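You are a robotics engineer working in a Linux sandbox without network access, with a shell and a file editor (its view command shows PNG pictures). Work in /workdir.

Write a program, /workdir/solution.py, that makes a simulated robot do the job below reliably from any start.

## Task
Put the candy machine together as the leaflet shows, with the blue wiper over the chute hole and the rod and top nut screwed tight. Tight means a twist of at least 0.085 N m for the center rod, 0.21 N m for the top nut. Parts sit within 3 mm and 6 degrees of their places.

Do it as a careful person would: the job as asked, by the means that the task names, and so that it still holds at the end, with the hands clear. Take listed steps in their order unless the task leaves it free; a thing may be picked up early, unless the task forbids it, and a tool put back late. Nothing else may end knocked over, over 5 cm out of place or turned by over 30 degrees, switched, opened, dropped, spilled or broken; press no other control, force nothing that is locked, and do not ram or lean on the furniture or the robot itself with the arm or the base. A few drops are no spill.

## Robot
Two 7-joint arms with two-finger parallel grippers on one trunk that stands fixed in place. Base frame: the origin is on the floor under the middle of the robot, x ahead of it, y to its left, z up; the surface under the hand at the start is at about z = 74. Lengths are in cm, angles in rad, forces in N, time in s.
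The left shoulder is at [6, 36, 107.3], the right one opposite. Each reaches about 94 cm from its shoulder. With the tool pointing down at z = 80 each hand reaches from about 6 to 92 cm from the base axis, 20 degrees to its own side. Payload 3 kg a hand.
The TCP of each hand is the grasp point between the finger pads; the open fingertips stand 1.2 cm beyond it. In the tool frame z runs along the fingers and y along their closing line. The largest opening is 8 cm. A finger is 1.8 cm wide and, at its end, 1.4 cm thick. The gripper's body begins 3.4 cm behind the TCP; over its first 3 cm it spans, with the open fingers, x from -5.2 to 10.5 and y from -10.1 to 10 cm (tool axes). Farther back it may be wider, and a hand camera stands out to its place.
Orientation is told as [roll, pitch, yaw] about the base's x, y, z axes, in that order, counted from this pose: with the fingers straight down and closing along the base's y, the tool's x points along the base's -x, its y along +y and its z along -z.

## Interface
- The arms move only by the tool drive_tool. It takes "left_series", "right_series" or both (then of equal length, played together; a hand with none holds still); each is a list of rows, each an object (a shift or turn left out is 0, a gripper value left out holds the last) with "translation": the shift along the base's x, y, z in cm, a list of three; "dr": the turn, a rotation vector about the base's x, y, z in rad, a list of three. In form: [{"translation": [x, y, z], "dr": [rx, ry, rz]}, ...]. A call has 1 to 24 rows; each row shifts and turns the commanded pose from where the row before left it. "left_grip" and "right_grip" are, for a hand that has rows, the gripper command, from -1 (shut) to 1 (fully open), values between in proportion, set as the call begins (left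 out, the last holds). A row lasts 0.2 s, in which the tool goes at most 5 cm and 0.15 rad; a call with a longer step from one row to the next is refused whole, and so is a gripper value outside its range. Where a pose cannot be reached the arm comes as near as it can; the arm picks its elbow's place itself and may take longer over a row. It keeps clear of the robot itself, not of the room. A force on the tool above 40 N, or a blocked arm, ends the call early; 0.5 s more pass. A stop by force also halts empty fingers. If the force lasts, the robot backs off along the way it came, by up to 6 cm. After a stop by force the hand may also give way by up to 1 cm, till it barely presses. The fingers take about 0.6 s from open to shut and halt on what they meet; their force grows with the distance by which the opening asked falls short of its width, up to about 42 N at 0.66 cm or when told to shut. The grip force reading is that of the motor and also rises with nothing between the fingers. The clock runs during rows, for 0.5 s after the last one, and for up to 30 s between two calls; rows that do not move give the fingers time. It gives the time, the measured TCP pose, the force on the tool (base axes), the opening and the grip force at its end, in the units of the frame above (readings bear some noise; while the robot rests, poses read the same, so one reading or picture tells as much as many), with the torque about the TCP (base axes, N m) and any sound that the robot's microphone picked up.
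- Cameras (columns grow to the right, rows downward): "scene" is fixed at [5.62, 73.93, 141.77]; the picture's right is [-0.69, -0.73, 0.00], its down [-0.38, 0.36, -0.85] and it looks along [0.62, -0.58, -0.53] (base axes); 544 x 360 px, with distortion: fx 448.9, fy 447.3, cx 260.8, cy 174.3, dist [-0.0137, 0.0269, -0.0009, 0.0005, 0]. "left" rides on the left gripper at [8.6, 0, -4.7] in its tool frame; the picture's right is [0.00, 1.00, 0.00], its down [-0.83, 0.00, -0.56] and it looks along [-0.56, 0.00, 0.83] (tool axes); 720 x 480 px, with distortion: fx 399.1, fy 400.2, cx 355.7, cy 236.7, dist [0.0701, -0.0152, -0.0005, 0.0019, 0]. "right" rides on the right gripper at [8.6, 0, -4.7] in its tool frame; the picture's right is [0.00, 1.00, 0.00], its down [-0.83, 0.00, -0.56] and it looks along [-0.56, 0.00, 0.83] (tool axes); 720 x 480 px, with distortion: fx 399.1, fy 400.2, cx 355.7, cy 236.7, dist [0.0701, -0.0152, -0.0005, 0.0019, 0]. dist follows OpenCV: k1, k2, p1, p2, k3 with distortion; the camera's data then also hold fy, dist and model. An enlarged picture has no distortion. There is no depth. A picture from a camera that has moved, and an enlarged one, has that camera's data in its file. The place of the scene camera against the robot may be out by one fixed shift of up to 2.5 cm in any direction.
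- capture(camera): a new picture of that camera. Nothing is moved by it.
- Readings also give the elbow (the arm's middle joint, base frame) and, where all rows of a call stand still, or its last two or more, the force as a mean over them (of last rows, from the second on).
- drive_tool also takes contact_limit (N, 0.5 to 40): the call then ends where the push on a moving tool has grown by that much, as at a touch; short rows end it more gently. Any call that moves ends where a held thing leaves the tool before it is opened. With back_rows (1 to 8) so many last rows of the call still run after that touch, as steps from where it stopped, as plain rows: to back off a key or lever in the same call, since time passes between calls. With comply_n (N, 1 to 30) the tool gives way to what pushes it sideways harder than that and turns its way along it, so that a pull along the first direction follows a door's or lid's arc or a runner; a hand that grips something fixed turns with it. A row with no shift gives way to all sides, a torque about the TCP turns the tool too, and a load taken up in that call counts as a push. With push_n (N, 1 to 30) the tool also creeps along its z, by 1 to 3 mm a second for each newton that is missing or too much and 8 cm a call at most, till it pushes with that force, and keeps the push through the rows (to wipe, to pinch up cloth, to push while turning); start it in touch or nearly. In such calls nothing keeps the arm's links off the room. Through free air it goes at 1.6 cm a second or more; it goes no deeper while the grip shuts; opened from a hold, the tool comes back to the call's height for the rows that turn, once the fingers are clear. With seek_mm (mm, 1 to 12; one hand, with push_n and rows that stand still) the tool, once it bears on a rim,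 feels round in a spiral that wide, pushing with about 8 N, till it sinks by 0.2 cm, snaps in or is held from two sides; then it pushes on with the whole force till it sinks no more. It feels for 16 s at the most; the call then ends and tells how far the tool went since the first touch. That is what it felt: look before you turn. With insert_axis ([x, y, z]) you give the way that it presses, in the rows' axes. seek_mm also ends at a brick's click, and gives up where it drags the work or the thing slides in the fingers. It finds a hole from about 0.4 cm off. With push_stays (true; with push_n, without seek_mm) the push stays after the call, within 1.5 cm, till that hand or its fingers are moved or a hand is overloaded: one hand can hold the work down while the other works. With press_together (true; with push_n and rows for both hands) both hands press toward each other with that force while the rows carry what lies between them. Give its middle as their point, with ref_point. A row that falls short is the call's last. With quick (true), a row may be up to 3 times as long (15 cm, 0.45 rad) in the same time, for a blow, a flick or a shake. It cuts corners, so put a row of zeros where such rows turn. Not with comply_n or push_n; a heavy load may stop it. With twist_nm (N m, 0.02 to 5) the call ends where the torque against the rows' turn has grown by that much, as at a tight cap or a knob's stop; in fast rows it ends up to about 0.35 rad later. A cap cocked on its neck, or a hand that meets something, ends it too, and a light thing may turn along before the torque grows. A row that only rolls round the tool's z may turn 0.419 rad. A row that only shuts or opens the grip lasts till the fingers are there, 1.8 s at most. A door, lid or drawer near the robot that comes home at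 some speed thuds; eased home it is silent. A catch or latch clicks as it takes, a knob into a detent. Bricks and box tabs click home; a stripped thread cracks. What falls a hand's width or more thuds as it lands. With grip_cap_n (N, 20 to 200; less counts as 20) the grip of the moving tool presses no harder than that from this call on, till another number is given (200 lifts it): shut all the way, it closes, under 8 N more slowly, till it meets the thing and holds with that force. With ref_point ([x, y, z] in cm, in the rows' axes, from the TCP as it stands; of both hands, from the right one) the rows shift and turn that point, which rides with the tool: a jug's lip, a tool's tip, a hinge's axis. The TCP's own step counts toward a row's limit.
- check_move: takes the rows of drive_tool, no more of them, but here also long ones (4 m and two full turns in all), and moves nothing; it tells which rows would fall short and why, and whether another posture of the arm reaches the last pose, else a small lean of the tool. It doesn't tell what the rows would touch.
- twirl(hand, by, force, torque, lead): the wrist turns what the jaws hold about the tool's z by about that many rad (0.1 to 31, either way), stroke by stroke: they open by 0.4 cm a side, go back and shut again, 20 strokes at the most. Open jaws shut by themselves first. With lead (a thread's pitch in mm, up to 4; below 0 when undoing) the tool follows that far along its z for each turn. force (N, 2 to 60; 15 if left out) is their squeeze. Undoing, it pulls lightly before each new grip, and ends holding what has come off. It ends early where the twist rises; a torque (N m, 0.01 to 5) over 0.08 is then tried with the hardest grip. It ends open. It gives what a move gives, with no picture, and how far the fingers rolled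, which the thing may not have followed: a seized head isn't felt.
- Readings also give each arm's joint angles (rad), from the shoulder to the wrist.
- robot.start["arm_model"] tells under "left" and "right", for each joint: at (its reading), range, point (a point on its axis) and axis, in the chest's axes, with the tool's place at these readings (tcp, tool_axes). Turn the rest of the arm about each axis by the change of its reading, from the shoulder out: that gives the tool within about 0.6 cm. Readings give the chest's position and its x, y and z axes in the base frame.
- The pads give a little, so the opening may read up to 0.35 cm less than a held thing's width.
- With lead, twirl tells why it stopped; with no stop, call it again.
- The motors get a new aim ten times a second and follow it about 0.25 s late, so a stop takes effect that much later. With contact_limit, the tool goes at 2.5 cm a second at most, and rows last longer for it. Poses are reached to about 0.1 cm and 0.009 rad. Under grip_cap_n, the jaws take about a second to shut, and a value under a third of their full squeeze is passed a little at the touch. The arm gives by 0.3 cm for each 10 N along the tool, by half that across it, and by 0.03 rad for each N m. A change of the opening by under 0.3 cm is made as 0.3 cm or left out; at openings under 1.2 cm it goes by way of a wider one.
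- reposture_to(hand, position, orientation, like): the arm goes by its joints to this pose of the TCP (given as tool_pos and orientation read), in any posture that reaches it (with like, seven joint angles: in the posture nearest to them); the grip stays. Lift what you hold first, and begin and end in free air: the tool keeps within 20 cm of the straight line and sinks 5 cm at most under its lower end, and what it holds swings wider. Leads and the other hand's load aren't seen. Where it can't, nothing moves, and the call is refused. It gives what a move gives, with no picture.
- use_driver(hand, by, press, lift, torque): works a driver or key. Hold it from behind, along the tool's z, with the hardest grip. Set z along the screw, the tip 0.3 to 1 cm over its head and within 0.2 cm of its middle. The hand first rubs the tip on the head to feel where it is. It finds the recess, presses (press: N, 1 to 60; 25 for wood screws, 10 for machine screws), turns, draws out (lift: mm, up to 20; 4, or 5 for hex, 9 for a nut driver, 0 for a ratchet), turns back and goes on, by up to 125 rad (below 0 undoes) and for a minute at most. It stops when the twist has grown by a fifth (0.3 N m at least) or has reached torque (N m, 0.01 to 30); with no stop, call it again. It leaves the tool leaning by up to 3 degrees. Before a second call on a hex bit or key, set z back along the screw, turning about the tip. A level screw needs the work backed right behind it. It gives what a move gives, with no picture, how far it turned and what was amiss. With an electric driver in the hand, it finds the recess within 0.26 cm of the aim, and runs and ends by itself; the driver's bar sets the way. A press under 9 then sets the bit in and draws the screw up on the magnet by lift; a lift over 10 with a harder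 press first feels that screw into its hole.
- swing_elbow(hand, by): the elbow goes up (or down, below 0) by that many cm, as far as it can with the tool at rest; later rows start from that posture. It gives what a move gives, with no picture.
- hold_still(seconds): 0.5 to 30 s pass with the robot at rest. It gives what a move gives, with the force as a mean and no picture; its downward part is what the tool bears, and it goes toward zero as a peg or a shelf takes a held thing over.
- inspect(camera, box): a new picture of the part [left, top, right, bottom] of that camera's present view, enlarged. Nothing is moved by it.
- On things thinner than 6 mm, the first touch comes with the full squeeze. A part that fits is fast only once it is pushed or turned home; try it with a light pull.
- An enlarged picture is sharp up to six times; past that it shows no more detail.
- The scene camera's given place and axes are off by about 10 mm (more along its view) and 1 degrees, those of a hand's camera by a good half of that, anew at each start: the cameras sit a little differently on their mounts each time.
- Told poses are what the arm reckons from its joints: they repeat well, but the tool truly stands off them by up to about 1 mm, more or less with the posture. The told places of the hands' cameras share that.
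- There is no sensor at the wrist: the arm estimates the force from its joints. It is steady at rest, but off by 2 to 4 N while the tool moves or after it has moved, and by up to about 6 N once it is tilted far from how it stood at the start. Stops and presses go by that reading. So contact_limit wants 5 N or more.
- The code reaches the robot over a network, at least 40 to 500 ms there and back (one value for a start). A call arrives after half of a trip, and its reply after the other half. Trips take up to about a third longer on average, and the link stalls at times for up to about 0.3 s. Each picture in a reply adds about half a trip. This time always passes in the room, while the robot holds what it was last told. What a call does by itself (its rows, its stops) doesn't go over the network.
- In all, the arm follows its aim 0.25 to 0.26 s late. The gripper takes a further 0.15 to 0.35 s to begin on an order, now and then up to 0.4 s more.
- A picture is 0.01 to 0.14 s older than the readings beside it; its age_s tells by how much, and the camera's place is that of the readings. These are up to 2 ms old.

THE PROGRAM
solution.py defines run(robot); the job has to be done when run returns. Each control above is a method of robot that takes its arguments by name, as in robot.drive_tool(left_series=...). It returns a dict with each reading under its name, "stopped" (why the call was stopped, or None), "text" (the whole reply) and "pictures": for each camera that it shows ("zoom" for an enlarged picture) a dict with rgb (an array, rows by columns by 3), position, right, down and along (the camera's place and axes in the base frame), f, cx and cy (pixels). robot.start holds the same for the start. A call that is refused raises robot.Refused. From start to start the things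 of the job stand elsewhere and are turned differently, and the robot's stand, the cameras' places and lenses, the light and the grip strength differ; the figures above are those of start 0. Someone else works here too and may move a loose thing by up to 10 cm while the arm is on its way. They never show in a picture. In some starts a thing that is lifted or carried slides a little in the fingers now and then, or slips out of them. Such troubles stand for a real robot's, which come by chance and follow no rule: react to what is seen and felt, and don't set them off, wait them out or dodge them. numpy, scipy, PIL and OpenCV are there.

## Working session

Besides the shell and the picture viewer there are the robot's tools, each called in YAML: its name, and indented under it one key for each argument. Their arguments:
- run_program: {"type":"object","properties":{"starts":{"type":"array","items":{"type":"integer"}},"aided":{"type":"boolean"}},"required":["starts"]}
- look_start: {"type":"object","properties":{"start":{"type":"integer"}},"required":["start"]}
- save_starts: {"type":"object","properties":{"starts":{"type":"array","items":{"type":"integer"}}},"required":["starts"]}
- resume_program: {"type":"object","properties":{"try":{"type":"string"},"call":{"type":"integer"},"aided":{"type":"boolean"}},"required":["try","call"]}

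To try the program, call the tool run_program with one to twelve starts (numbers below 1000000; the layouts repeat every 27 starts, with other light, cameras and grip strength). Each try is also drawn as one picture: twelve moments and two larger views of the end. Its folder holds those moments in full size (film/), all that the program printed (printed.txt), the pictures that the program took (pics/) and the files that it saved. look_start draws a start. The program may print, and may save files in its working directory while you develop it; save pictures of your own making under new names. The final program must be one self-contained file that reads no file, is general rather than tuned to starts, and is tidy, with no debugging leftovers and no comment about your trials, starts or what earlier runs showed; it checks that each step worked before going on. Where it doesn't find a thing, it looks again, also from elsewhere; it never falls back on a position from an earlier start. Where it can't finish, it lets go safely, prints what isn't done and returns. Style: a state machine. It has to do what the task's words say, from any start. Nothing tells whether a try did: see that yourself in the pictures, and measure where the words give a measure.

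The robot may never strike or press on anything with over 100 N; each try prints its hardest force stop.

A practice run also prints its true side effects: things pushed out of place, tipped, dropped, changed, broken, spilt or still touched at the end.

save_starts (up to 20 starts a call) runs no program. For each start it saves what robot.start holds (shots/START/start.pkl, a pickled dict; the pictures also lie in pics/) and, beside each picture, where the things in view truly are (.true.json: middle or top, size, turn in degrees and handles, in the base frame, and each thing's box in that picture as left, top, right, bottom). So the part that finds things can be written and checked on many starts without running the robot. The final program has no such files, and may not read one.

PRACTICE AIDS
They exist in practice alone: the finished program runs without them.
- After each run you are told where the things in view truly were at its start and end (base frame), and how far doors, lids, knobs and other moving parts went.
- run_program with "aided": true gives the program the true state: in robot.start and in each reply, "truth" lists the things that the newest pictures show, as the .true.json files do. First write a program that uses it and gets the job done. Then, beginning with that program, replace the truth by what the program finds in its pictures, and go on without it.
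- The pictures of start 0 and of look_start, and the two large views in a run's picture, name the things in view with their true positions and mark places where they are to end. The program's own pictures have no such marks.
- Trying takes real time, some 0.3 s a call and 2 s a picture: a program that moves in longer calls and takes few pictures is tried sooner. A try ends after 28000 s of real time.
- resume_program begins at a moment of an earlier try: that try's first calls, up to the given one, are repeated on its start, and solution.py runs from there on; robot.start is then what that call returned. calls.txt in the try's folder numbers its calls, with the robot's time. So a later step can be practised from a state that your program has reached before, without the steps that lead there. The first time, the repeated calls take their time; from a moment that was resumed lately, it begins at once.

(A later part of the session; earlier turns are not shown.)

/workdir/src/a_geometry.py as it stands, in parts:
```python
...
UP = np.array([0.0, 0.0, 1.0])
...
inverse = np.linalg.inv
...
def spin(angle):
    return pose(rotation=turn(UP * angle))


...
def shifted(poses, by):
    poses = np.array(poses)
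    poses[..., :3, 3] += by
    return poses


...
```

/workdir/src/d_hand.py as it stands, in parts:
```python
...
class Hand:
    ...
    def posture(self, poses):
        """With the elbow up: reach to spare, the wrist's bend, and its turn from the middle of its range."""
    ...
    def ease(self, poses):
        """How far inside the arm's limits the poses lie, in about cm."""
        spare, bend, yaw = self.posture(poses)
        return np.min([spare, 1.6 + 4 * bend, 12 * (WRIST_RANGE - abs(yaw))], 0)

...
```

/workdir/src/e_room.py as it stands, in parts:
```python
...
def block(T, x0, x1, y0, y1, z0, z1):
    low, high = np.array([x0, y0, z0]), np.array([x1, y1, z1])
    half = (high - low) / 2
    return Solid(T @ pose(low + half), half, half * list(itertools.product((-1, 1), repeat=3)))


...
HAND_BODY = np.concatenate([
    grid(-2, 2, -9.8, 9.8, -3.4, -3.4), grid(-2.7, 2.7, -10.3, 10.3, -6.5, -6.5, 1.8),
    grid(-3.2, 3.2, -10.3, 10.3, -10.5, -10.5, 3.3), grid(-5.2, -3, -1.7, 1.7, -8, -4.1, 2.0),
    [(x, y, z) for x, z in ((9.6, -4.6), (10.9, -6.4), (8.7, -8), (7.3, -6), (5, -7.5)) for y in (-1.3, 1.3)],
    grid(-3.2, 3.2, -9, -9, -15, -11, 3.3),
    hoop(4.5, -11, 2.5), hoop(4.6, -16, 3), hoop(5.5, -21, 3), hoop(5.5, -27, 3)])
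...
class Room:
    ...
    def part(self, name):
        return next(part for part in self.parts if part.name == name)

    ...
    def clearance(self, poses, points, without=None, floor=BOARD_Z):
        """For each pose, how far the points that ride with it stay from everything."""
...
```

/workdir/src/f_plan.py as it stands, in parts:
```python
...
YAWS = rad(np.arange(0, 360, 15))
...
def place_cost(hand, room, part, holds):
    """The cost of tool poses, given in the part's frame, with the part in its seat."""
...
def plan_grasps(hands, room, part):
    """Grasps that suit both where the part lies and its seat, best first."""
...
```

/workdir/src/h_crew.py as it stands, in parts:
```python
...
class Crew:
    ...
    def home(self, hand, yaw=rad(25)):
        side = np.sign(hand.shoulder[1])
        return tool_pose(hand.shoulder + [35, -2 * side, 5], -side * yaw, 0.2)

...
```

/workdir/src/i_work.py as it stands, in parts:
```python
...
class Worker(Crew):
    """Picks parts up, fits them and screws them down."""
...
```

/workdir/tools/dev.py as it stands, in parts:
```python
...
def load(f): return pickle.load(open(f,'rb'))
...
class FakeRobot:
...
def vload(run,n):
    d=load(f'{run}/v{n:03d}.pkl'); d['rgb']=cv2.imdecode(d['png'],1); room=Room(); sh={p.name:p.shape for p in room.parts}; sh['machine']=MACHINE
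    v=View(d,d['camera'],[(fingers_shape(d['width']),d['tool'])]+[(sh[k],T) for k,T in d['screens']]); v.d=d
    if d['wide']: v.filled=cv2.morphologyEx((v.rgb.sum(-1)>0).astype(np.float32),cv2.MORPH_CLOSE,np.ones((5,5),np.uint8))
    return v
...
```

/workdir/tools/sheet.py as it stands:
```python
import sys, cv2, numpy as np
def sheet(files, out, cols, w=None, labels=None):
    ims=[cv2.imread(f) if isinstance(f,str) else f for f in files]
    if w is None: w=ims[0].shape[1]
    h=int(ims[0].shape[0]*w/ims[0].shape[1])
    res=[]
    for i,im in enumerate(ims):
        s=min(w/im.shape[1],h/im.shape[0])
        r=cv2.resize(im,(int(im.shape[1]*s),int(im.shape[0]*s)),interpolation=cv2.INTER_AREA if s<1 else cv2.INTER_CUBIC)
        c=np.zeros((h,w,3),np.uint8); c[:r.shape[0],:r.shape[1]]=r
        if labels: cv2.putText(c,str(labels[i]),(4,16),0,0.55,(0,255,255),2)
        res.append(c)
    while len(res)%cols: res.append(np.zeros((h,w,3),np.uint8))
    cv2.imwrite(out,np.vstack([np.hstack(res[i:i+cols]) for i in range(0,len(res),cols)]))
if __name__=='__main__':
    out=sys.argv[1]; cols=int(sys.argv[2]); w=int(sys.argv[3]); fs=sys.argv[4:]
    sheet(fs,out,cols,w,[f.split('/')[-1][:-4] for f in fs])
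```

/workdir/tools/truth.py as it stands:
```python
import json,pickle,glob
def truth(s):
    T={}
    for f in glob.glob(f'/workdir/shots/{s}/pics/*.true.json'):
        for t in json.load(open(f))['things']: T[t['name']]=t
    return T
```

```bash
cd /workdir; cut -c1-215 runs/017_start14/log.txt | grep -v "drive1 left_grip=-0\|drive1 right_grip=-0\|drive1 left_grip=0\|drive25"
```

```text
    l drive6  t=577 at [ 74.    10.13 100.07] w=2.23 g=0 F=[ 0.8  0.7 -0.7] M=[-0.09  0.13 -0.04] off [ 0.   -0.04 -0.01]  
screw rod
reach_round rod
    l drive17  t=583 at [73.99 10.16 99.78] w=3.23 g=0 F=[3.1 1.  0.3] M=[-0.1   0.15  0.02] off [ 0.   -0.02 -0.06]  
    l go True [74.  10.2 99.8] lean 0 yaw -0 off 0.06 swing 1 j=[ 0.3  0.6  0.   1.3 -0.   1.2  0.4]
  refine rod v[1] s=0.75 [73.915 10.148 85.965] lean 0.2@21 yaw 180.0 d [-0.075 -0.032  0.025] r [-0.1  0.2 -0. ] (0.1s)
    l drive9 contact_limit=7.0 t=587 at [74.01 10.16 95.31] w=3.23 g=0 F=[1.2 0.  1.9] M=[0.06 0.08 0.12] off [ 0.06 -0.   -0.06]  
    l drive3 contact_limit=7.0 t=588 at [73.87 10.17 94.59] w=3.23 g=0 F=[2.1 0.3 0.9] M=[0.02 0.19 0.14] off [-0.03  0.01 -0.08]  
    l drive4 contact_limit=7.0 t=589 at [73.93 10.17 94.19] w=3.23 g=0 F=[ 1.5 -0.5  0.1] M=[0.01 0.19 0.16] off [-0.03  0.02 -0.03]  
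    l drive3 contact_limit=7.0 t=590 at [73.93 10.17 93.8 ] w=3.23 g=0 F=[ 1.7 -1.2  1.8] M=[0.18 0.1  0.21] off [-0.03  0.03 -0.07]  
    l drive1 left_grip=-1.0 grip_cap_n=200 t=592 at [74.   10.17 93.79] w=1.38 g=33 F=[ 0.3 -0.4  2.7] M=[ 0.07 -0.02  0.17] off [ 0.04  0.03 -0.08]  
    l drive24 twist_nm=0.15 t=593 at [74.01 10.17 93.78] w=1.38 g=32 F=[-0.3 -0.5  1.3] M=[ 0.15 -0.05  0.12] off [ 0.09 -0.01 -0.03] stopped in row 3 (left hand): the torque grew by the amount asked 
    l drive3  t=595 at [73.91 10.1  93.86] w=2.38 g=0 F=[ 1.7 -0.2  0.9] M=[-0.01  0.1   0.06] off [-0.05 -0.04 -0.  ]  
    l drive1 left_grip=-1.0 grip_cap_n=200 t=596 at [73.93 10.13 93.85] w=1.39 g=32 F=[1.5 0.5 0.3] M=[-0.01  0.08  0.07] off [-0.03 -0.01 -0.01]  
    l drive24 twist_nm=0.15 t=597 at [73.99 10.15 93.85] w=1.35 g=32 F=[ 3.5 -1.   0.2] M=[ 0.02  0.14 -0.04] off [ 0.07 -0.03  0.05] stopped in row 2 (left hand): the torque grew by the amount asked 
    l drive1  t=599 at [73.91 10.12 93.87] w=2.35 g=0 F=[1.5 0.3 0.5] M=[ 0.04  0.2  -0.03] off [-0.05 -0.02  0.02]  
    l drive6  t=601 at [73.92 10.13 99.83] w=2.35 g=0 F=[ 1.3 -0.4 -1.1] M=[ 0.11  0.18 -0.06] off [-0.04 -0.01 -0.02]  
(<<run_path>.Hand object at 0x7f363d56d6a0>, True)
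check_seat rod
  refine rod v[2] s=0.73 [73.918 10.132 85.965] lean 0.1@58 yaw -180.0 d [ 0.002 -0.016  0.075] r [-0.  -0.1  0. ] (0.1s)
rel [ 0.072  0.048 11.975] lean 0.1@-122 yaw 0.0
pick globe
reach_round globe
    l drive17  t=608 at [72.91 49.84 91.93] w=7.16 g=0 F=[1.9 0.2 0.4] M=[0.02 0.28 0.2 ] off [-0.02  0.02 -0.07]  
    l go True [72.9 49.8 92. ] lean 0 yaw -31 off 0.07 swing 1 j=[-0.2  0.6 -0.   1.7  0.   0.9 -0.8]
  refine globe v[3] s=0.63 [72.843 49.767 74.803] lean 0.5@-9 yaw 1.5 d [-0.085 -0.061  0.108] r [0.1 0.5 2.6] (0.2s)
    l drive9 contact_limit=7.0 t=611 at [72.96 49.75 87.61] w=7.16 g=0 F=[ 2.3 -1.4  2.3] M=[0.09 0.27 0.19] off [ 0.02 -0.02  0.01]  
    l drive3 contact_limit=7.0 t=612 at [72.93 49.76 86.91] w=7.16 g=0 F=[ 0.6 -0.2  1.8] M=[0.06 0.   0.16] off [-0.   -0.02  0.01]  
    l drive4 contact_limit=7.0 t=614 at [72.95 49.74 86.41] w=7.16 g=0 F=[0.8 0.8 1.7] M=[-0.1   0.11  0.23] off [ 0.01 -0.03 -0.04]  
    l drive3 contact_limit=7.0 t=615 at [72.93 49.76 86.08] w=7.16 g=0 F=[ 0.9 -0.9  1. ] M=[0.13 0.1  0.1 ] off [-0.01 -0.02 -0.02]  
    l drive1 left_grip=-1.0 grip_cap_n=25 t=617 at [72.93 49.76 86.1 ] w=5.31 g=26 F=[ 2.4 -0.3  0.6] M=[0.07 0.17 0.07] off [-0.01 -0.02 -0.  ]  
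    l drive7 contact_limit=15 t=618 at [72.88 49.73 88.66] w=5.31 g=25 F=[ 0.4  0.5 -2.2] M=[ 0.02  0.01 -0.16] off [-0.06 -0.05  0.06]  
    l drive3  t=620 at [72.94 49.75 92.65] w=5.31 g=26 F=[ 0.   0.3 -1.1] M=[ 0.14 -0.04 -0.09] off [-0.   -0.03  0.05]  
  search globe v[4] s=0.62 [72.698 49.877 81.372] lean 2.8@-32 yaw 0.9 d [-0.136  0.104  0.049] r [ 1.2  1.8 -0.6] (0.4s)
carry
    l drive17  t=625 at [ 73.71   9.94 110.72] w=5.31 g=25 F=[ 0.5  0.4 -1.2] M=[0.02 0.03 0.11] off [-0.03 -0.11 -0.02]  
    l go True [ 73.7  10.  110.7] lean 3 yaw 28 off 0.11 swing 1 j=[ 0.4  0.6  0.   1.2 -0.   1.4  0.9]
aim
    l drive1 contact_limit=7.0 t=626 at [ 73.75  10.03 110.75] w=5.31 g=26 F=[ 1.1  0.7 -1.3] M=[-0.02 -0.01  0.04] off [ 0.01 -0.02  0.01]  
  search globe v[5] s=0.58 [74.048 10.184 99.505] lean 0.3@-177 yaw 59.9 d [ 0.023  0.038 -0.007] r [ 0.2 -0.3 -0.5] (0.4s)
  search globe v[5] s=0.56 [74.118 10.105 99.505] lean 1.3@149 yaw 65.2 d [ 0.092 -0.041 -0.008] r [-0.5 -1.   4.9] (0.4s)
  refine machine v[6, 7] s=0.66 [73.929 10.1   74.088] lean 0.1@111 yaw 180.0 d [-0.061 -0.08   0.098] r [-0.1 -0.  -0. ] (0.2s)
aim
    l drive26 contact_limit=7.0 t=637 at [73.75 10.05 97.7 ] w=5.31 g=25 F=[ 1.  -1.   0.8] M=[0.21 0.05 0.28] off [ 0.04  0.08 -0.14]  
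  search globe v[8] s=0.56 [74.069 10.178 86.488] lean 1.4@-170 yaw 55.6 d [0.08  0.019 0.015] r [ 0.4 -1.3 -4.6] (0.4s)
  search globe v[8] s=0.53 [74.033 10.094 86.456] lean 1.2@126 yaw 54.5 d [ 0.045 -0.065 -0.018] r [-0.8 -0.7 -5.7] (0.4s)
  refine machine v[9, 10] s=0.58 [73.912 10.098 73.979] lean 0.3@21 yaw 179.3 d [-0.017 -0.002 -0.109] r [-0.1  0.3 -0.6] (0.2s)
STATE globe_hover t 641.0 578.0
lower
    l drive2 contact_limit=7.0 t=642 at [73.81 10.04 97.06] w=5.31 g=25 F=[ 0.2 -0.2  0.2] M=[0.04 0.09 0.06] off [ 0.05  0.06 -0.06]  
    l drive3 contact_limit=7.0 t=644 at [73.81 10.08 96.35] w=5.31 g=26 F=[ 0.4 -0.4  0. ] M=[0.12 0.16 0.23] off [ 0.06  0.09 -0.07]  
    l drive3 contact_limit=7.0 t=645 at [73.8  10.04 95.93] w=5.31 g=26 F=[ 0. -1.  0.] M=[0.23 0.07 0.1 ] off [ 0.04  0.07 -0.04]  
    l drive3 contact_limit=7.0 t=646 at [73.8  10.06 95.54] w=5.31 g=26 F=[1.1 1.  0. ] M=[-0.04  0.17  0.2 ] off [ 0.01  0.07 -0.09]  
    l drive7 contact_limit=7.0 t=648 at [73.81 10.05 94.93] w=5.31 g=25 F=[ 1.1 -0.1 -0.3] M=[0.05 0.08 0.23] off [ 0.02  0.06 -0.04]  
    l drive15 contact_limit=7.0 t=650 at [73.88 10.1  94.79] w=5.31 g=26 F=[ 1.  -0.5  1.8] M=[0.12 0.05 0.22] off [0.09 0.11 0.56] stopped in row 10 (left hand): TOUCH 
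lowered True [-0.081  0.     9.565] lean 0.6@-52 yaw -119.7
let_go
    l drive6  t=653 at [ 73.75  10.12 100.79] w=6.41 g=0 F=[ 0.6  0.  -2.4] M=[ 0.13  0.08 -0.14] off [-0.1  -0.03  0.  ]  
check_seat globe
  refine globe v[11] s=0.41 [73.778 10.064 83.697] lean 0.1@-66 yaw 56.2 d [-0.215 -0.033  0.153] r [ 0.6  0.4 -3.4] (0.2s)
rel [0.134 0.036 9.718] lean 0.1@114 yaw -123.1
STATE globe_set t 654.4 578.0
pick lid
reach_round lid
    l drive19  t=661 at [74.39 25.7  82.55] w=7.61 g=0 F=[ 0.3 -0.4  0.7] M=[0.14 0.12 0.04] off [-0.07 -0.02  0.  ]  
    l go True [74.5 25.7 82.5] lean 0 yaw -50 off 0.07 swing 7 j=[ 0.   0.8  0.2  1.6 -0.2  0.8 -0.6]
  refine lid v[12] s=0.95 [74.442 25.698 74.882] lean 0.1@-36 yaw -5.4 d [-0.01  -0.027  0.134] r [-0.2 -0.1  0. ] (0.1s)
    l drive9 contact_limit=7.0 t=664 at [74.41 25.71 78.17] w=7.61 g=0 F=[ 1.2 -0.8  0.7] M=[0.02 0.1  0.27] off [-0.04  0.01 -0.01]  
    l drive3 contact_limit=7.0 t=665 at [74.4  25.7  77.44] w=7.61 g=0 F=[ 2.2 -0.4  0.6] M=[0.1  0.25 0.23] off [-0.08  0.01 -0.04]  
    l drive4 contact_limit=7.0 t=667 at [74.44 25.73 76.98] w=7.61 g=0 F=[0.8 0.1 1.4] M=[0.03 0.1  0.16] off [-0.08  0.04 -0.05]  
    l drive3 contact_limit=7.0 t=668 at [74.47 25.73 76.6 ] w=7.61 g=0 F=[ 0.1 -1.3  3.2] M=[0.2  0.01 0.21] off [-0.05  0.07 -0.08]  
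    l drive1 left_grip=-1.0 grip_cap_n=25 t=670 at [74.49 25.74 76.61] w=5.73 g=25 F=[ 0.  -1.   3.1] M=[0.17 0.01 0.23] off [-0.03  0.08 -0.07]  
    l drive7 contact_limit=15 t=671 at [74.48 25.67 79.13] w=5.73 g=25 F=[ 0.3  0.2 -1.4] M=[ 0.1   0.09 -0.15] off [-0.04  0.01 -0.05]  
    l drive3  t=673 at [74.42 25.72 83.15] w=5.73 g=25 F=[-0.8  0.3 -0.9] M=[ 0.14  0.   -0.01] off [-0.1   0.06 -0.03]  
  search lid v[13] s=0.85 [74.412 25.737 81.417] lean 0.8@-42 yaw 2.7 d [0.031 0.058 0.015] r [0.5 0.4 8.2] (0.3s)
carry
    l drive28  t=681 at [ 73.84  10.13 102.07] w=5.73 g=25 F=[1.  0.4 0.4] M=[0.14 0.16 0.15] off [-0.07  0.03 -0.12]  
    l swing_elbow {'by': 20} t=682 at [ 73.85  10.14 102.17] w=5.73 g=24 F=[ 1.5  0.4 -0.5] M=[0.07 0.25 0.13] stopped=None | []
    l drive1  t=683 at [ 73.9   10.14 102.13] w=5.73 g=25 F=[ 1.4  0.9 -1.5] M=[0.03 0.25 0.08] off [-0.01  0.04 -0.06]  
    l go True [ 73.9  10.1 102.2] lean 1 yaw 156 off 0.07 swing 20 j=[-0.   0.7  0.5  1.3 -0.3  1.3 -3. ]
aim
    l drive1 contact_limit=7.0 t=684 at [ 73.89  10.14 102.13] w=5.73 g=25 F=[ 1.3  0.8 -1.7] M=[0.06 0.2  0.07] off [-0.02  0.04 -0.06]  
  search lid v[14] s=0.90 [ 73.843  10.156 100.404] lean 0.6@-10 yaw -154.8 d [-0.049  0.017 -0.013] r [ 0.1  0.6 -4. ] (0.3s)
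  refine machine v[15, 16] s=0.54 [73.948 10.153 74.023] lean 0.2@-5 yaw 179.8 d [0.036 0.054 0.044] r [0.  0.2 0.5] (0.3s)
STATE lid_hover t 687.1 578.0
lower
    l drive4 contact_limit=7.0 t=689 at [ 73.94  10.22 100.28] w=5.73 g=24 F=[-0.2  0.7  1. ] M=[-0.07  0.03  0.12] off [-0.01  0.1  -0.07]  
    l drive3 contact_limit=7.0 t=690 at [74.04 10.13 99.64] w=5.73 g=25 F=[ 0.7  0.1 -0.8] M=[-0.02  0.11  0.13] off [ 0.07  0.08 -0.01]  
    l drive4 contact_limit=7.0 t=691 at [73.93 10.08 99.19] w=5.73 g=25 F=[ 1.8 -0.2  0. ] M=[0.12 0.24 0.1 ] off [ 0.01  0.02 -0.01]  
    l drive3 contact_limit=7.0 t=693 at [73.99 10.14 98.83] w=5.73 g=25 F=[ 1.6 -0.4 -0.1] M=[0.14 0.12 0.07] off [ 0.03  0.03 -0.02]  
    l drive8 contact_limit=7.0 t=695 at [74.02 10.16 98.14] w=5.73 g=25 F=[1.7 1.4 0.2] M=[-0.01  0.15  0.18] off [ 0.06  0.05 -0.01]  
    l drive7 contact_limit=7.0 t=697 at [73.98 10.14 96.01] w=5.73 g=25 F=[ 2.  -0.5  0.8] M=[0.16 0.23 0.16] off [ 0.02  0.03 -0.05]  
    l drive16 contact_limit=7.0 t=699 at [73.99 10.13 95.92] w=5.73 g=25 F=[ 1.8 -0.4  2.3] M=[0.18 0.17 0.21] off [0.03 0.02 0.62] stopped in row 10 (left hand): TOUCH 
lowered True [-0.013  0.014 20.171] lean 0.1@-35 yaw 29.9
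let_go
    l drive6  t=702 at [ 73.96  10.16 101.89] w=6.83 g=0 F=[ 1.6 -0.1 -0.2] M=[ 0.03  0.18 -0.06] off [-0.04  0.   -0.03]  
check_seat lid
  refine lid v[17] s=0.92 [73.99  10.153 94.179] lean 0.2@175 yaw -150.3 d [ 0.029  0.014 -0.015] r [ 0.  -0.2 -0. ] (0.1s)
rel [-0.042 -0.001 20.156] lean 0.2@-4 yaw 29.8
STATE lid_set t 703.0 578.0
pick nut
reach_round nut
    r drive1 right_grip=0.1499999999999999 t=705 at [ 40.81 -33.91 111.86] w=4.64 g=0 F=[ 0.7 -2.6 -0.2] M=[0.24 0.01 0.01] off [0.01 0.   0.  ]  
    l go True [ 41.   34.  112.3] lean 11 yaw -25 off 0.17 swing 10 j=[-0.3 -0.6  0.3  2.4  0.1  1.4 -0.5]
    r drive21  t=716 at [ 79.78 -14.38  82.86] w=4.64 g=0 F=[-0.1 -0.6 -0.4] M=[ 0.02 -0.03  0.1 ] off [-0.03  0.02  0.1 ]  
    r go True [ 79.8 -14.4  82.8] lean 20 yaw 141 off 0.11 swing 0 j=[ 0.4  0.9 -0.1  1.3 -0.4  0.7 -1.9]
  refine nut v[18] s=0.96 [ 79.809 -14.466  74.926] lean 0.1@-71 yaw 5.5 d [ 0.04  -0.01   0.016] r [ 0.4 -0.3  0. ] (0.1s)
    r drive9 contact_limit=7.0 t=720 at [ 79.69 -14.45  78.32] w=4.64 g=0 F=[0.3 0.2 2.1] M=[0.14 0.02 0.19] off [-0.12  0.    0.04]  
    r drive3 contact_limit=7.0 t=721 at [ 79.87 -14.49  77.65] w=4.64 g=0 F=[ 0.4 -0.3  2.4] M=[-0.03  0.24  0.2 ] off [-0.04 -0.03  0.07]  
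    r drive4 contact_limit=7.0 t=722 at [ 79.81 -14.38  77.25] w=4.64 g=0 F=[ 1.3 -1.   1.8] M=[0.24 0.32 0.12] off [-0.05  0.06  0.12]  
    r drive3 contact_limit=7.0 t=723 at [ 79.82 -14.5   76.85] w=4.64 g=0 F=[ 1.9 -1.3  3. ] M=[0.23 0.48 0.21] off [-0.04  0.01  0.07]  
    r drive1 right_grip=-1.0 grip_cap_n=40 t=725 at [ 79.81 -14.48  76.85] w=2.62 g=32 F=[ 2.4 -0.8  2.9] M=[0.16 0.51 0.11] off [-0.05  0.03  0.07]  
    r drive7 contact_limit=15 t=727 at [ 79.77 -14.48  79.34] w=2.62 g=32 F=[ 0.9 -0.4  0.7] M=[-0.08  0.2  -0.05] off [-0.09  0.03  0.06]  
    r drive3  t=728 at [ 79.75 -14.46  83.32] w=2.62 g=32 F=[ 0.6 -1.8  1.2] M=[0.16 0.14 0.11] off [-0.11  0.05  0.04]  
  search nut v[19] s=0.91 [ 79.761 -14.484  81.42 ] lean 0.5@56 yaw 6.7 d [ 0.002 -0.036 -0.006] r [-0.4  0.3  1.2] (0.3s)
carry
    r drive17  t=733 at [ 73.8   10.26 101.58] w=2.62 g=32 F=[ 1.2 -0.6 -0.4] M=[0.05 0.08 0.15] off [-0.14  0.11  0.13]  
    r go True [ 73.9  10.1 101.5] lean 20 yaw -151 off 0.22 swing 16 j=[ 0.4  0.8  0.3  1.2 -0.3  0.9 -2.9]
aim
    r drive1 contact_limit=7.0 t=734 at [ 73.83  10.23 101.55] w=2.62 g=32 F=[ 1.7 -0.8 -0.2] M=[0.02 0.08 0.11] off [-0.11  0.08  0.1 ]  
  search nut v[20] s=0.87 [73.846 10.231 99.621] lean 0.1@-117 yaw 79.1 d [0.003 0.001 0.002] r [ 0.  -0.1  4.3] (0.3s)
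  refine machine v[21, 22] s=0.77 [73.959 10.17  74.06 ] lean 0.0@-6 yaw -179.2 d [0.011 0.017 0.038] r [0.  0.  0.9] (0.3s)
STATE nut_hover t 711.0 737.8
lower
    r drive2 contact_limit=7.0 t=739 at [ 73.9   10.23 100.65] w=2.62 g=32 F=[ 1.9 -0.8 -0.6] M=[-0.17  0.17  0.21] off [-0.04  0.08  0.06]  
    r drive3 contact_limit=7.0 t=740 at [73.89 10.19 99.98] w=2.62 g=32 F=[ 1.3 -1.4 -0.1] M=[0.13 0.16 0.23] off [-0.08  0.1   0.09]  
    r drive4 contact_limit=7.0 t=742 at [73.94 10.13 99.6 ] w=2.62 g=32 F=[ 1.7 -1.3 -0.1] M=[0.08 0.32 0.23] off [-0.08  0.06  0.16]  
    r drive3 contact_limit=7.0 t=743 at [73.96 10.16 99.2 ] w=2.62 g=32 F=[ 1.1 -0.8  0. ] M=[0.   0.19 0.32] off [-0.06  0.07  0.11]  
    r drive8 contact_limit=7.0 t=745 at [73.98 10.14 98.49] w=2.62 g=32 F=[ 1.4  0.5 -0.9] M=[-0.08  0.17  0.31] off [-0.04  0.05  0.1 ]  
    r drive17 contact_limit=7.0 t=749 at [73.97 10.11 98.33] w=2.62 g=32 F=[ 1.9  1.  -0.9] M=[-0.08  0.14  0.11] off [-0.05  0.02  0.74] stopped in row 15 (right hand): TOUCH 
lowered True [-0.025  0.045 22.341] lean 0.3@90 yaw -104.8
let_go
    r drive6  t=751 at [ 73.95  10.12 104.24] w=3.82 g=0 F=[0.  0.  0.8] M=[-0.09  0.09  0.12] off [-0.03  0.03 -0.09]  
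check_seat nut
  refine nut v[23] s=0.94 [73.993 10.125 96.401] lean 0.1@-64 yaw 76.0 d [ 0.009  0.001 -0.   ] r [-0.2  0.   0. ] (0.1s)
rel [-0.033  0.045 22.341] lean 0.1@115 yaw -104.8
STATE nut_set t 711.0 752.4
screw nut
reach_round nut
    r drive26  t=760 at [ 41.02 -33.83 112.28] w=3.82 g=0 F=[-0.7 -1.1  0.3] M=[0.07 0.09 0.08] off [ 0.03  0.17 -0.01]  
    r go True [ 41.  -34.  112.3] lean 11 yaw 25 off 0.17 swing 3 j=[-0.  -0.5  0.1  2.4 -0.   1.4 -0.4]
    l drive12  t=764 at [ 73.86  10.   104.15] w=4.64 g=0 F=[0.3 1.3 1.3] M=[-0.19  0.02 -0.09] off [-0.13 -0.12 -0.1 ]  
    l go True [ 74.   10.1 104.3] lean 0 yaw -0 off 0.21 swing 18 j=[ 0.   0.7  0.5  1.3 -0.3  1.3  0.5]
  refine nut v[24] s=0.87 [73.946 10.123 96.378] lean 0.4@9 yaw 76.0 d [-0.047 -0.002 -0.023] r [-0.2  0.3  0. ] (0.1s)
    l drive10 contact_limit=7.0 t=767 at [73.82 10.05 99.62] w=4.64 g=0 F=[0.7 0.  1.2] M=[0.05 0.15 0.1 ] off [-0.15 -0.07 -0.11]  
    l drive3 contact_limit=7.0 t=768 at [73.94 10.14 98.99] w=4.64 g=0 F=[ 1.1 -0.4  2.1] M=[0.03 0.1  0.12] off [-0.14 -0.04 -0.04]  
    l drive4 contact_limit=7.0 t=770 at [73.95 10.11 98.6 ] w=4.64 g=0 F=[0.3 0.4 1.4] M=[0.02 0.06 0.08] off [-0.15 -0.06  0.02]  
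    l drive3 contact_limit=7.0 t=771 at [73.96 10.1  98.21] w=4.64 g=0 F=[2.  0.6 1.7] M=[-0.02  0.23  0.04] off [-0.14 -0.09 -0.02]  
    l drive1 left_grip=-1.0 grip_cap_n=200 t=773 at [73.96 10.13 98.2 ] w=2.69 g=32 F=[1.1 2.2 1.5] M=[0.   0.11 0.05] off [-0.14 -0.06 -0.03]  
    l drive24 twist_nm=0.3 t=778 at [73.77 10.17 98.15] w=2.61 g=32 F=[4.9 2.3 0.4] M=[-0.08  0.15  0.04] off [-0.03  0.07 -0.02]  
    l drive1 left_grip=-1.0 grip_cap_n=200 t=787 at [74.   10.14 98.2 ] w=2.69 g=32 F=[-0.8  0.6 -0.4] M=[ 0.02 -0.15 -0.01] off [-0.1  -0.05  0.03]  
    l drive24 twist_nm=0.3 t=793 at [73.7  10.15 98.15] w=2.61 g=32 F=[2.2 4.2 0.5] M=[0.21 0.13 0.  ] off [-0.1   0.05  0.03]  
    l drive1 left_grip=-1.0 grip_cap_n=200 t=802 at [73.94 10.14 98.2 ] w=2.69 g=32 F=[0.1 0.2 0.3] M=[0.08 0.03 0.06] off [-0.16 -0.05  0.08]  
    l drive24 twist_nm=0.3 t=808 at [73.88 10.13 98.15] w=2.68 g=32 F=[ 6.6 -0.6  0.4] M=[0.45 0.12 0.01] off [0.08 0.03 0.08]  
    l drive1 left_grip=-1.0 grip_cap_n=200 t=816 at [73.99 10.12 98.17] w=2.69 g=32 F=[1.  0.3 0.5] M=[0.14 0.09 0.11] off [-0.11 -0.07  0.1 ]  
    l drive24 twist_nm=0.3 t=822 at [73.98 10.11 98.12] w=2.69 g=31 F=[ 9.2 -1.7  0.3] M=[ 0.07 -0.05  0.03] off [0.18 0.01 0.11]  
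    l drive1 left_grip=-1.0 grip_cap_n=200 t=831 at [73.96 10.11 98.17] w=2.61 g=32 F=[ 0.7 -0.2  0.7] M=[-0.01  0.06  0.08] off [-0.14 -0.08  0.16]  
    l drive24 twist_nm=0.3 t=836 at [73.93 10.08 98.12] w=2.61 g=32 F=[7.7 0.7 0.7] M=[-0.16  0.15  0.01] off [ 0.13 -0.02  0.16]  
    l drive1 left_grip=-1.0 grip_cap_n=200 t=845 at [73.99 10.09 98.2 ] w=2.69 g=32 F=[0.6 0.6 0.8] M=[0.01 0.1  0.11] off [-0.11 -0.1   0.24]  
    l drive24 twist_nm=0.3 t=850 at [73.66 10.15 98.16] w=2.61 g=32 F=[5.  2.3 0. ] M=[0.12 0.16 0.07] off [-0.14  0.05  0.25]  
    l drive1 left_grip=-1.0 grip_cap_n=200 t=859 at [73.93 10.11 98.19] w=2.69 g=32 F=[ 0.9 -1.2  1.2] M=[0.1  0.12 0.14] off [-0.17 -0.08  0.28]  
    l drive24 twist_nm=0.3 t=864 at [73.72 10.12 98.23] w=2.60 g=32 F=[2.5 1.9 1.3] M=[0.32 0.14 0.07] off [-0.08  0.02  0.38]  
    l drive1 left_grip=-1.0 grip_cap_n=200 t=873 at [73.98 10.07 98.25] w=2.68 g=32 F=[ 0.6 -0.1 -1.5] M=[0.04 0.21 0.06] off [-0.12 -0.12  0.4 ]  
    l drive24 twist_nm=0.3 t=878 at [73.92 10.09 98.2 ] w=2.68 g=32 F=[7.9 0.2 0.6] M=[ 0.03 -0.02 -0.01] off [ 0.12 -0.01  0.4 ]  
    l drive1 left_grip=-1.0 grip_cap_n=200 t=887 at [73.97 10.09 98.2 ] w=2.64 g=32 F=[1.2 0.7 0.2] M=[-0.17  0.19  0.05] off [-0.13 -0.1   0.4 ]  
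    l drive24 twist_nm=0.3 t=893 at [73.86 10.09 98.17] w=2.63 g=32 F=[ 8.4 -1.4  0.8] M=[0.14 0.11 0.11] off [ 0.06 -0.01  0.42]  
    l drive1 left_grip=-1.0 grip_cap_n=200 t=902 at [73.95 10.08 98.23] w=2.62 g=32 F=[ 2.3  0.2 -0.4] M=[ 0.12  0.21 -0.01] off [-0.15 -0.11  0.48]  
    l drive24 twist_nm=0.3 t=908 at [73.83 10.09 98.18] w=2.58 g=32 F=[ 7.  -0.3  0.3] M=[-0.03 -0.19 -0.05] off [ 0.03 -0.01  0.49]  
    l drive1 left_grip=-1.0 grip_cap_n=200 t=917 at [73.95 10.09 98.2 ] w=2.68 g=32 F=[ 2.7 -0.3  0.8] M=[ 0.08  0.24 -0.03] off [-0.15 -0.1   0.51]  
    l drive24 twist_nm=0.3 t=924 at [73.79 10.1  98.15] w=2.65 g=32 F=[ 8.8 -0.9 -0.4] M=[ 0.15  0.09 -0.01] off [-0.01  0.    0.51]  
    l drive1 left_grip=-1.0 grip_cap_n=200 t=933 at [73.98 10.08 98.2 ] w=2.66 g=32 F=[ 1.1 -1.4  1.1] M=[ 0.06  0.15 -0.02] off [-0.12 -0.11  0.56]  
    l drive24 twist_nm=0.3 t=941 at [73.66 10.06 98.19] w=2.58 g=32 F=[0.7 1.9 0.9] M=[ 0.06  0.29 -0.07] off [-0.14 -0.04  0.58] stopped in row 23 (left hand): the torque grew by the amount asked 
    l drive23  t=947 at [74.12 10.1  97.67] w=3.78 g=0 F=[-0.1  0.7  0.6] M=[0.08 0.04 0.09] off [ 0.02 -0.09  0.06]  
    l drive1 left_grip=-1.0 grip_cap_n=200 t=948 at [74.12 10.08 97.66] w=2.64 g=32 F=[ 0.9 -1.3  1.3] M=[0.13 0.11 0.07] off [ 0.02 -0.11  0.05]  
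    l drive24 twist_nm=0.3 t=953 at [73.94  9.95 97.64] w=2.61 g=32 F=[ 0.2 -1.   0.2] M=[ 0.22  0.14 -0.05] off [ 0.14 -0.15  0.03] stopped in row 13 (left hand): the torque grew by the amount asked 
    l drive12  t=957 at [74.13 10.17 97.63] w=3.81 g=0 F=[0.7 0.8 0.5] M=[ 0.04  0.11 -0.09] off [ 0.03 -0.02  0.02]  
    l drive6  t=959 at [ 74.11  10.12 103.57] w=3.81 g=0 F=[-0.4  0.2 -0.2] M=[ 0.07  0.16 -0.05] off [ 0.01 -0.07 -0.04]  
screwed True
check_seat nut
  refine nut v[25] s=0.88 [73.884 10.073 95.806] lean 0.2@64 yaw 76.0 d [-0.062 -0.05   0.046] r [-0.1 -0.3  0. ] (0.1s)
rel [ 0.076  0.095 21.746] lean 0.2@-117 yaw -104.8
STATE nut_tight t 959.9 760.4
pick dish
reach_round dish
    r drive1 right_grip=0.8 t=962 at [ 40.94 -33.83 112.31] w=7.22 g=0 F=[ 0.8 -1.9  0. ] M=[ 0.1  -0.02  0.01] off [-0.05  0.17  0.02]  
    l drive12  t=967 at [ 41.01  33.91 112.29] w=7.21 g=0 F=[ 0.3 -1.1 -0.1] M=[ 0.15  0.09 -0.04] off [ 0.02 -0.09  0.  ]  
    l go True [ 41.   34.  112.3] lean 11 yaw -25 off 0.09 swing 6 j=[-0.2 -0.5  0.2  2.4  0.   1.4 -0.4]
    r drive21  t=972 at [56.74 27.84 82.87] w=7.22 g=0 F=[ 1.3  0.7 -0.9] M=[-0.09  0.35  0.16] off [-0.02  0.15  0.07]  
    r swing_elbow {'by': 20} t=973 at [56.73 27.86 82.89] w=7.22 g=0 F=[1.8 0.3 0.1] M=[-0.33  0.27  0.24] stopped=None | []
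    r drive1  t=974 at [56.74 27.68 82.74] w=7.22 g=0 F=[ 1.  -0.9 -0.9] M=[-0.05  0.2   0.22] off [-0.02 -0.01 -0.06]  
    r go True [56.8 27.7 82.8] lean 21 yaw 126 off 0.07 swing 7 j=[ 0.7  1.   0.2  1.2  0.1  0.6 -1.5]
  refine dish v[26] s=0.94 [58.765 28.311 74.655] lean 18.4@172 yaw -11.4 d [-0.014 -0.015  0.135] r [0.7 0.8 1.2] (0.1s)
    r drive9 contact_limit=7.0 t=977 at [57.64 28.25 78.55] w=7.22 g=0 F=[0.6 0.7 1.2] M=[-0.18  0.08  0.34] off [-0.01  0.01 -0.03]  
    r drive3 contact_limit=7.0 t=978 at [57.88 28.31 77.85] w=7.22 g=0 F=[ 0.4 -0.4  0.1] M=[-0.12 -0.01  0.26] off [ 0.08 -0.01 -0.05]  
    r drive3 contact_limit=7.0 t=980 at [57.86 28.36 77.39] w=7.22 g=0 F=[0.5 0.2 0.3] M=[-0.16  0.11  0.32] off [ 0.04 -0.04 -0.07]  
    r drive3 contact_limit=7.0 t=981 at [57.93 28.42 77.14] w=7.22 g=0 F=[ 0.2 -0.6  1.4] M=[-0.21  0.11  0.17] off [ 0.02 -0.04  0.02]  
    r drive1 right_grip=-1.0 grip_cap_n=20 t=982 at [57.92 28.42 77.12] w=5.15 g=18 F=[ 0.2 -0.6  1.5] M=[-0.21  0.14  0.16] off [ 0.01 -0.04 -0.  ]  
    r drive7 contact_limit=15 t=984 at [57.98 28.41 79.56] w=5.15 g=19 F=[ 0.5 -1.2  0. ] M=[-0.05  0.04  0.02] off [ 0.07 -0.05 -0.06]  
    r drive3  t=986 at [57.97 28.48 83.56] w=5.15 g=19 F=[ 0.8  0.3 -0.6] M=[-0.17  0.17  0.06] off [ 0.06  0.02 -0.06]  
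  search dish v[27] s=0.87 [58.76  28.389 81.084] lean 17.9@172 yaw -9.5 d [-0.055 -0.002 -0.001] r [-0.5  0.6  1.7] (0.3s)
carry
  TROUBLE in carry no way leads to the next place
```

View /workdir/runs/017_start14/film.png

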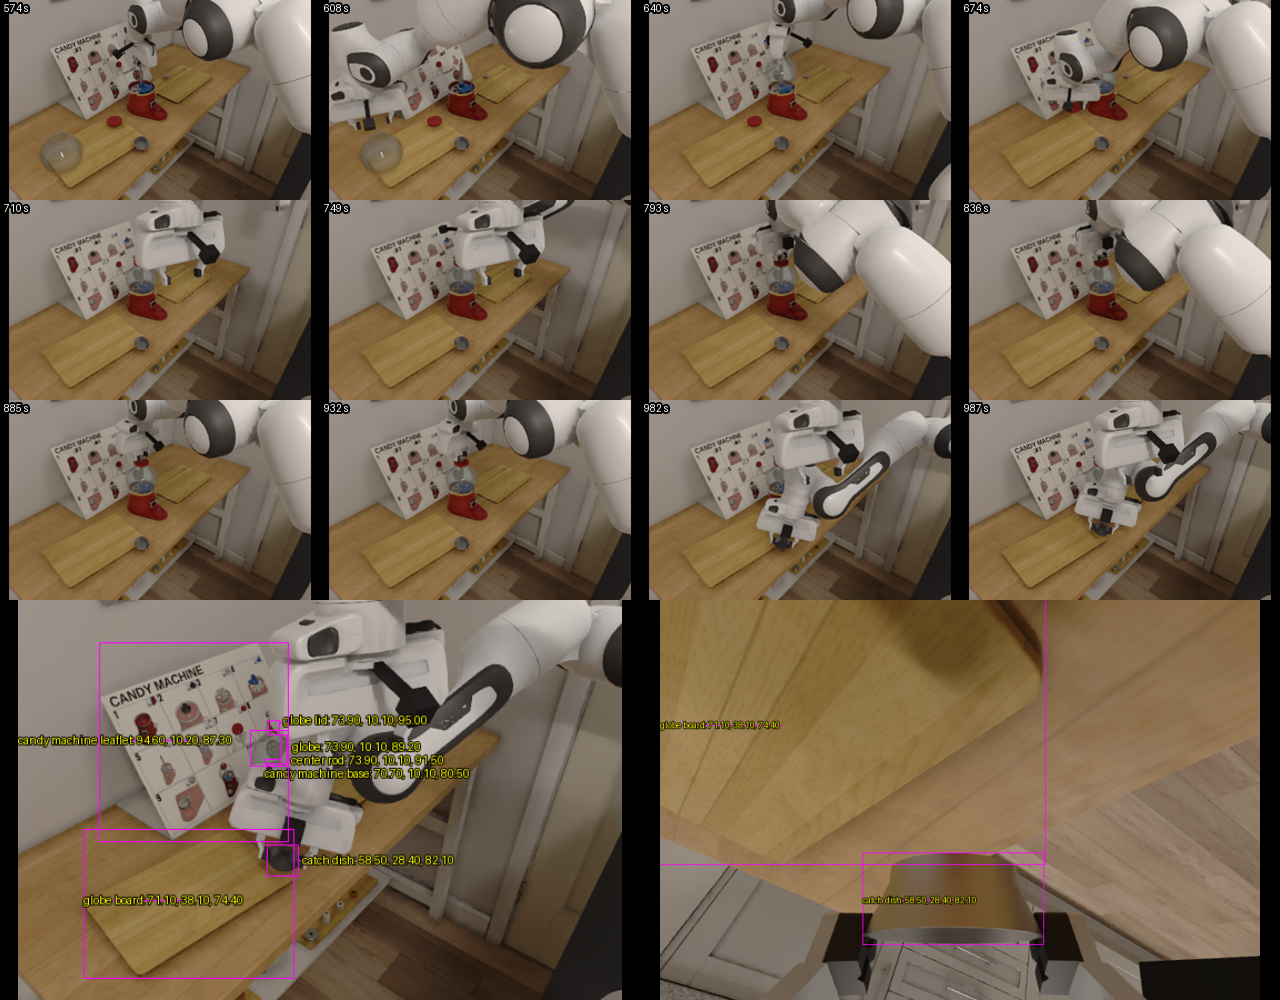

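```bash
cd /workdir; sed -n '470,480p' runs/017_start14/calls.txt | cut -c1-400; grep -n "twist" runs/017_start14/calls.txt | cut -c1-300 | tail -5; grep -n "grip=-1.0 grip_cap_n=200\|drive25" runs/017_start14/log.txt | cut -c1-200 | sed -n 3,12p; cat runs/017_start14/printed.txt | head
```

```text
470 749.5 s drive_tool
471 751.3 s drive_tool
472 752.4 s hold_still
473 752.4 s inspect
474 754.0 s drive_tool
475 754.1 s check_move
476 759.5 s drive_tool
477 760.4 s drive_tool
478 760.5 s check_move
479 763.5 s drive_tool
480 764.5 s hold_still
112:    l drive25  t=711 at [ 40.85  33.95 112.2 ] w=6.83 g=0 F=[-0.1  0.   0. ] M=[ 0.17  0.   -0.06] off [-0.14 -0.05 -0.09]  
160:    l drive1 left_grip=-1.0 grip_cap_n=200 t=773 at [73.96 10.13 98.2 ] w=2.69 g=32 F=[1.1 2.2 1.5] M=[0.   0.11 0.05] off [-0.14 -0.06 -0.03]  
163:    l drive25  t=786 at [73.98 10.13 98.18] w=3.81 g=0 F=[-0.1  0.1 -0.2] M=[ 0.03 -0.05  0.04] off [-0.12 -0.06  0.01]  
164:    l drive1 left_grip=-1.0 grip_cap_n=200 t=787 at [74.   10.14 98.2 ] w=2.69 g=32 F=[-0.8  0.6 -0.4] M=[ 0.02 -0.15 -0.01] off [-0.1  -0.05  0.03]  
167:    l drive25  t=801 at [73.92 10.05 98.21] w=3.81 g=0 F=[ 0.4  0.5 -0.2] M=[0.05 0.1  0.02] off [-0.18 -0.14  0.09]  
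168:    l drive1 left_grip=-1.0 grip_cap_n=200 t=802 at [73.94 10.14 98.2 ] w=2.69 g=32 F=[0.1 0.2 0.3] M=[0.08 0.03 0.06] off [-0.16 -0.05  0.08]  
171:    l drive25  t=815 at [73.98 10.09 98.17] w=3.78 g=0 F=[ 1.1  0.7 -0.4] M=[0.07 0.11 0.11] off [-0.12 -0.1   0.1 ]  
172:    l drive1 left_grip=-1.0 grip_cap_n=200 t=816 at [73.99 10.12 98.17] w=2.69 g=32 F=[1.  0.3 0.5] M=[0.14 0.09 0.11] off [-0.11 -0.07  0.1 ]  
175:    l drive25  t=830 at [73.91 10.08 98.15] w=3.80 g=0 F=[ 1.1 -0.1  0.5] M=[0.06 0.12 0.08] off [-0.19 -0.11  0.14]  
176:    l drive1 left_grip=-1.0 grip_cap_n=200 t=831 at [73.96 10.11 98.17] w=2.61 g=32 F=[ 0.7 -0.2  0.7] M=[-0.01  0.06  0.08] off [-0.14 -0.08  0.16]  
Traceback (most recent call last):
  File "solution.py", line 1688, in run
    h=c.pick(p,plan_grasps(c.hands,room,p)); seat=c.carry(h)
                                                  ~~~~~~~^^^
  File "solution.py", line 1644, in w
    try: return fn(self,*a,**k)
```

```bash
cd /workdir; cat >> tools/dev.py <<'EOF'
def state_crew(f,n):
    """offline Worker from a saved state; n = layout for the start's data"""
    S=load(f); c=Worker(FakeRobot(n)); room=c.room
    for k,h in enumerate(c.hands): h.mount=S['mounts'][k]; h.shoulder=S['shoulder'][k]; h.pose=h.measured=c.home(h)
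    room.machine=S['machine']; room.frame=S.get('frame',S['machine']); room.bounds=S['bounds']
    room.leaflet=[block(T,*np.c_[-half,half].ravel()) for T,half in S['leaflet']]
    for p in room.parts: p.pose,p.placed,p.seat=S['parts'][p.name]
    for h,(name,hold) in zip(c.hands,S.get('loads',[(None,None)]*2)): h.load=name and room.part(name); h.hold=hold
    return c
EOF
cat > /tmp/t3.py <<'EOF'
from dev import *
c=state_crew('runs/017_start14/nut_tight.state',14); room=c.room; p=room.part('dish')
G=plan_grasps(c.hands,room,p)
for g in G[:6]:
    H=inverse(p.pose)@g.tool; print(g.hand.side,round(g.cost,1),np.degrees(np.arcsin(H[2,0])),H[2,3])
v=vload('runs/017_start14',27); f=load('runs/017_start14/f027_search.pkl'); h=c.hands[1]; h.pose=h.measured=v.d['tool']; h.load=p; h.hold=inverse(h.pose)@f['fit']; h.width=5.15; p.pose=None
turnings=np.array([spin(y) for y in YAWS]); tools=room.machine@p.seat@turnings@inverse(h.hold)
print(place_cost(h,room,p,turnings@inverse(h.hold)))
for z in (0,2.3,4.55,6):
    t=shifted(tools,z*UP); print(z,h.ease(t).round(1)); print('  ',room.clearance(t,HAND_BODY).round(2)); print('  bend',h.posture(t)[1].round(2))
EOF
tools/py /tmp/t3.py
```

```text
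right 6.2 -29.999999999999996 2.6000000000000014
right 6.8 -29.999999999999996 2.8999999999999986
right 7.4 -30.000000000000004 2.8999999999999986
right 7.5 -30.000000000000004 2.6000000000000014
right 10.5 -30.000000000000004 2.8999999999999986
left 12.0 -30.000000000000004 2.6000000000000014
[inf inf inf inf inf inf inf inf inf inf inf inf inf inf inf inf inf inf inf inf inf inf inf inf]
0 [ 1.9  4.1  4.   3.2  2.5  1.9  1.8  2.2  2.9  3.6  4.4  5.1  3.9  1.5 -0.8 -2.7 -4.1 -5.  -5.1 -4.6 -3.5 -3.3 -2.  -0.1]
   [ 0.43  0.49  0.68  1.03  0.82  0.57  0.62 -0.81 -2.54 -3.8  -5.37 -4.82 -4.35 -3.87 -4.19 -4.8  -4.82 -3.81 -3.86 -4.26 -5.11 -4.42 -2.7  -1.59]
  bend [0.98 0.78 0.59 0.41 0.23 0.08 0.05 0.16 0.32 0.5  0.69 0.88 1.09 1.3  1.58 1.66 1.72 1.76 1.77 1.74 1.7  1.62 1.44 1.18]
2.3 [ 2.1  4.3  4.   3.3  2.6  2.   1.9  2.3  3.   3.7  4.4  5.2  4.2  1.7 -0.5 -2.5 -3.9 -4.8 -5.  -4.4 -3.2 -3.4 -1.9  0. ]
   [ 0.08 -0.03  0.15  0.47  0.26  0.03  0.08 -0.7  -2.82 -4.44 -4.43 -4.68 -4.82 -5.13 -5.27 -4.9  -5.23 -5.16 -4.81 -4.84 -3.98 -4.34 -3.39 -1.33]
  bend [1.   0.8  0.61 0.42 0.25 0.11 0.07 0.18 0.34 0.52 0.71 0.9  1.1  1.32 1.61 1.69 1.75 1.79 1.8  1.77 1.73 1.65 1.44 1.2 ]
4.55 [ 2.3  4.5  4.1  3.4  2.7  2.1  2.   2.4  3.   3.8  4.5  5.3  4.4  1.9 -0.3 -2.3 -3.8 -4.7 -4.8 -4.3 -3.1 -3.5 -1.8  0.2]
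   [-0.32 -0.44 -0.25  0.1  -0.12 -0.36 -0.31 -1.26 -3.05 -4.58 -5.52 -5.02 -4.13 -4.02 -3.9  -4.25 -4.05 -4.1  -4.03 -4.8  -5.67 -4.81 -3.62 -1.79]
  bend [1.02 0.82 0.63 0.44 0.27 0.13 0.1  0.2  0.36 0.54 0.73 0.92 1.12 1.34 1.64 1.72 1.78 1.82 1.82 1.8  1.75 1.68 1.45 1.22]
6 [ 2.4  4.6  4.2  3.4  2.7  2.2  2.1  2.5  3.1  3.8  4.6  5.4  4.5  2.  -0.3 -2.3 -3.8 -4.6 -4.8 -4.3 -3.1 -3.6 -1.8  0.3]
   [-0.38 -0.25 -0.06  0.27  0.07 -0.17 -0.12 -1.68 -3.85 -5.16 -4.49 -5.36 -5.58 -4.26 -4.8  -4.98 -5.19 -3.75 -5.11 -5.45 -5.06 -4.99 -4.44 -2.34]
  bend [1.03 0.84 0.64 0.46 0.29 0.15 0.12 0.21 0.37 0.56 0.74 0.94 1.14 1.35 1.66 1.74 1.8  1.84 1.84 1.82 1.77 1.7  1.47 1.24]
```

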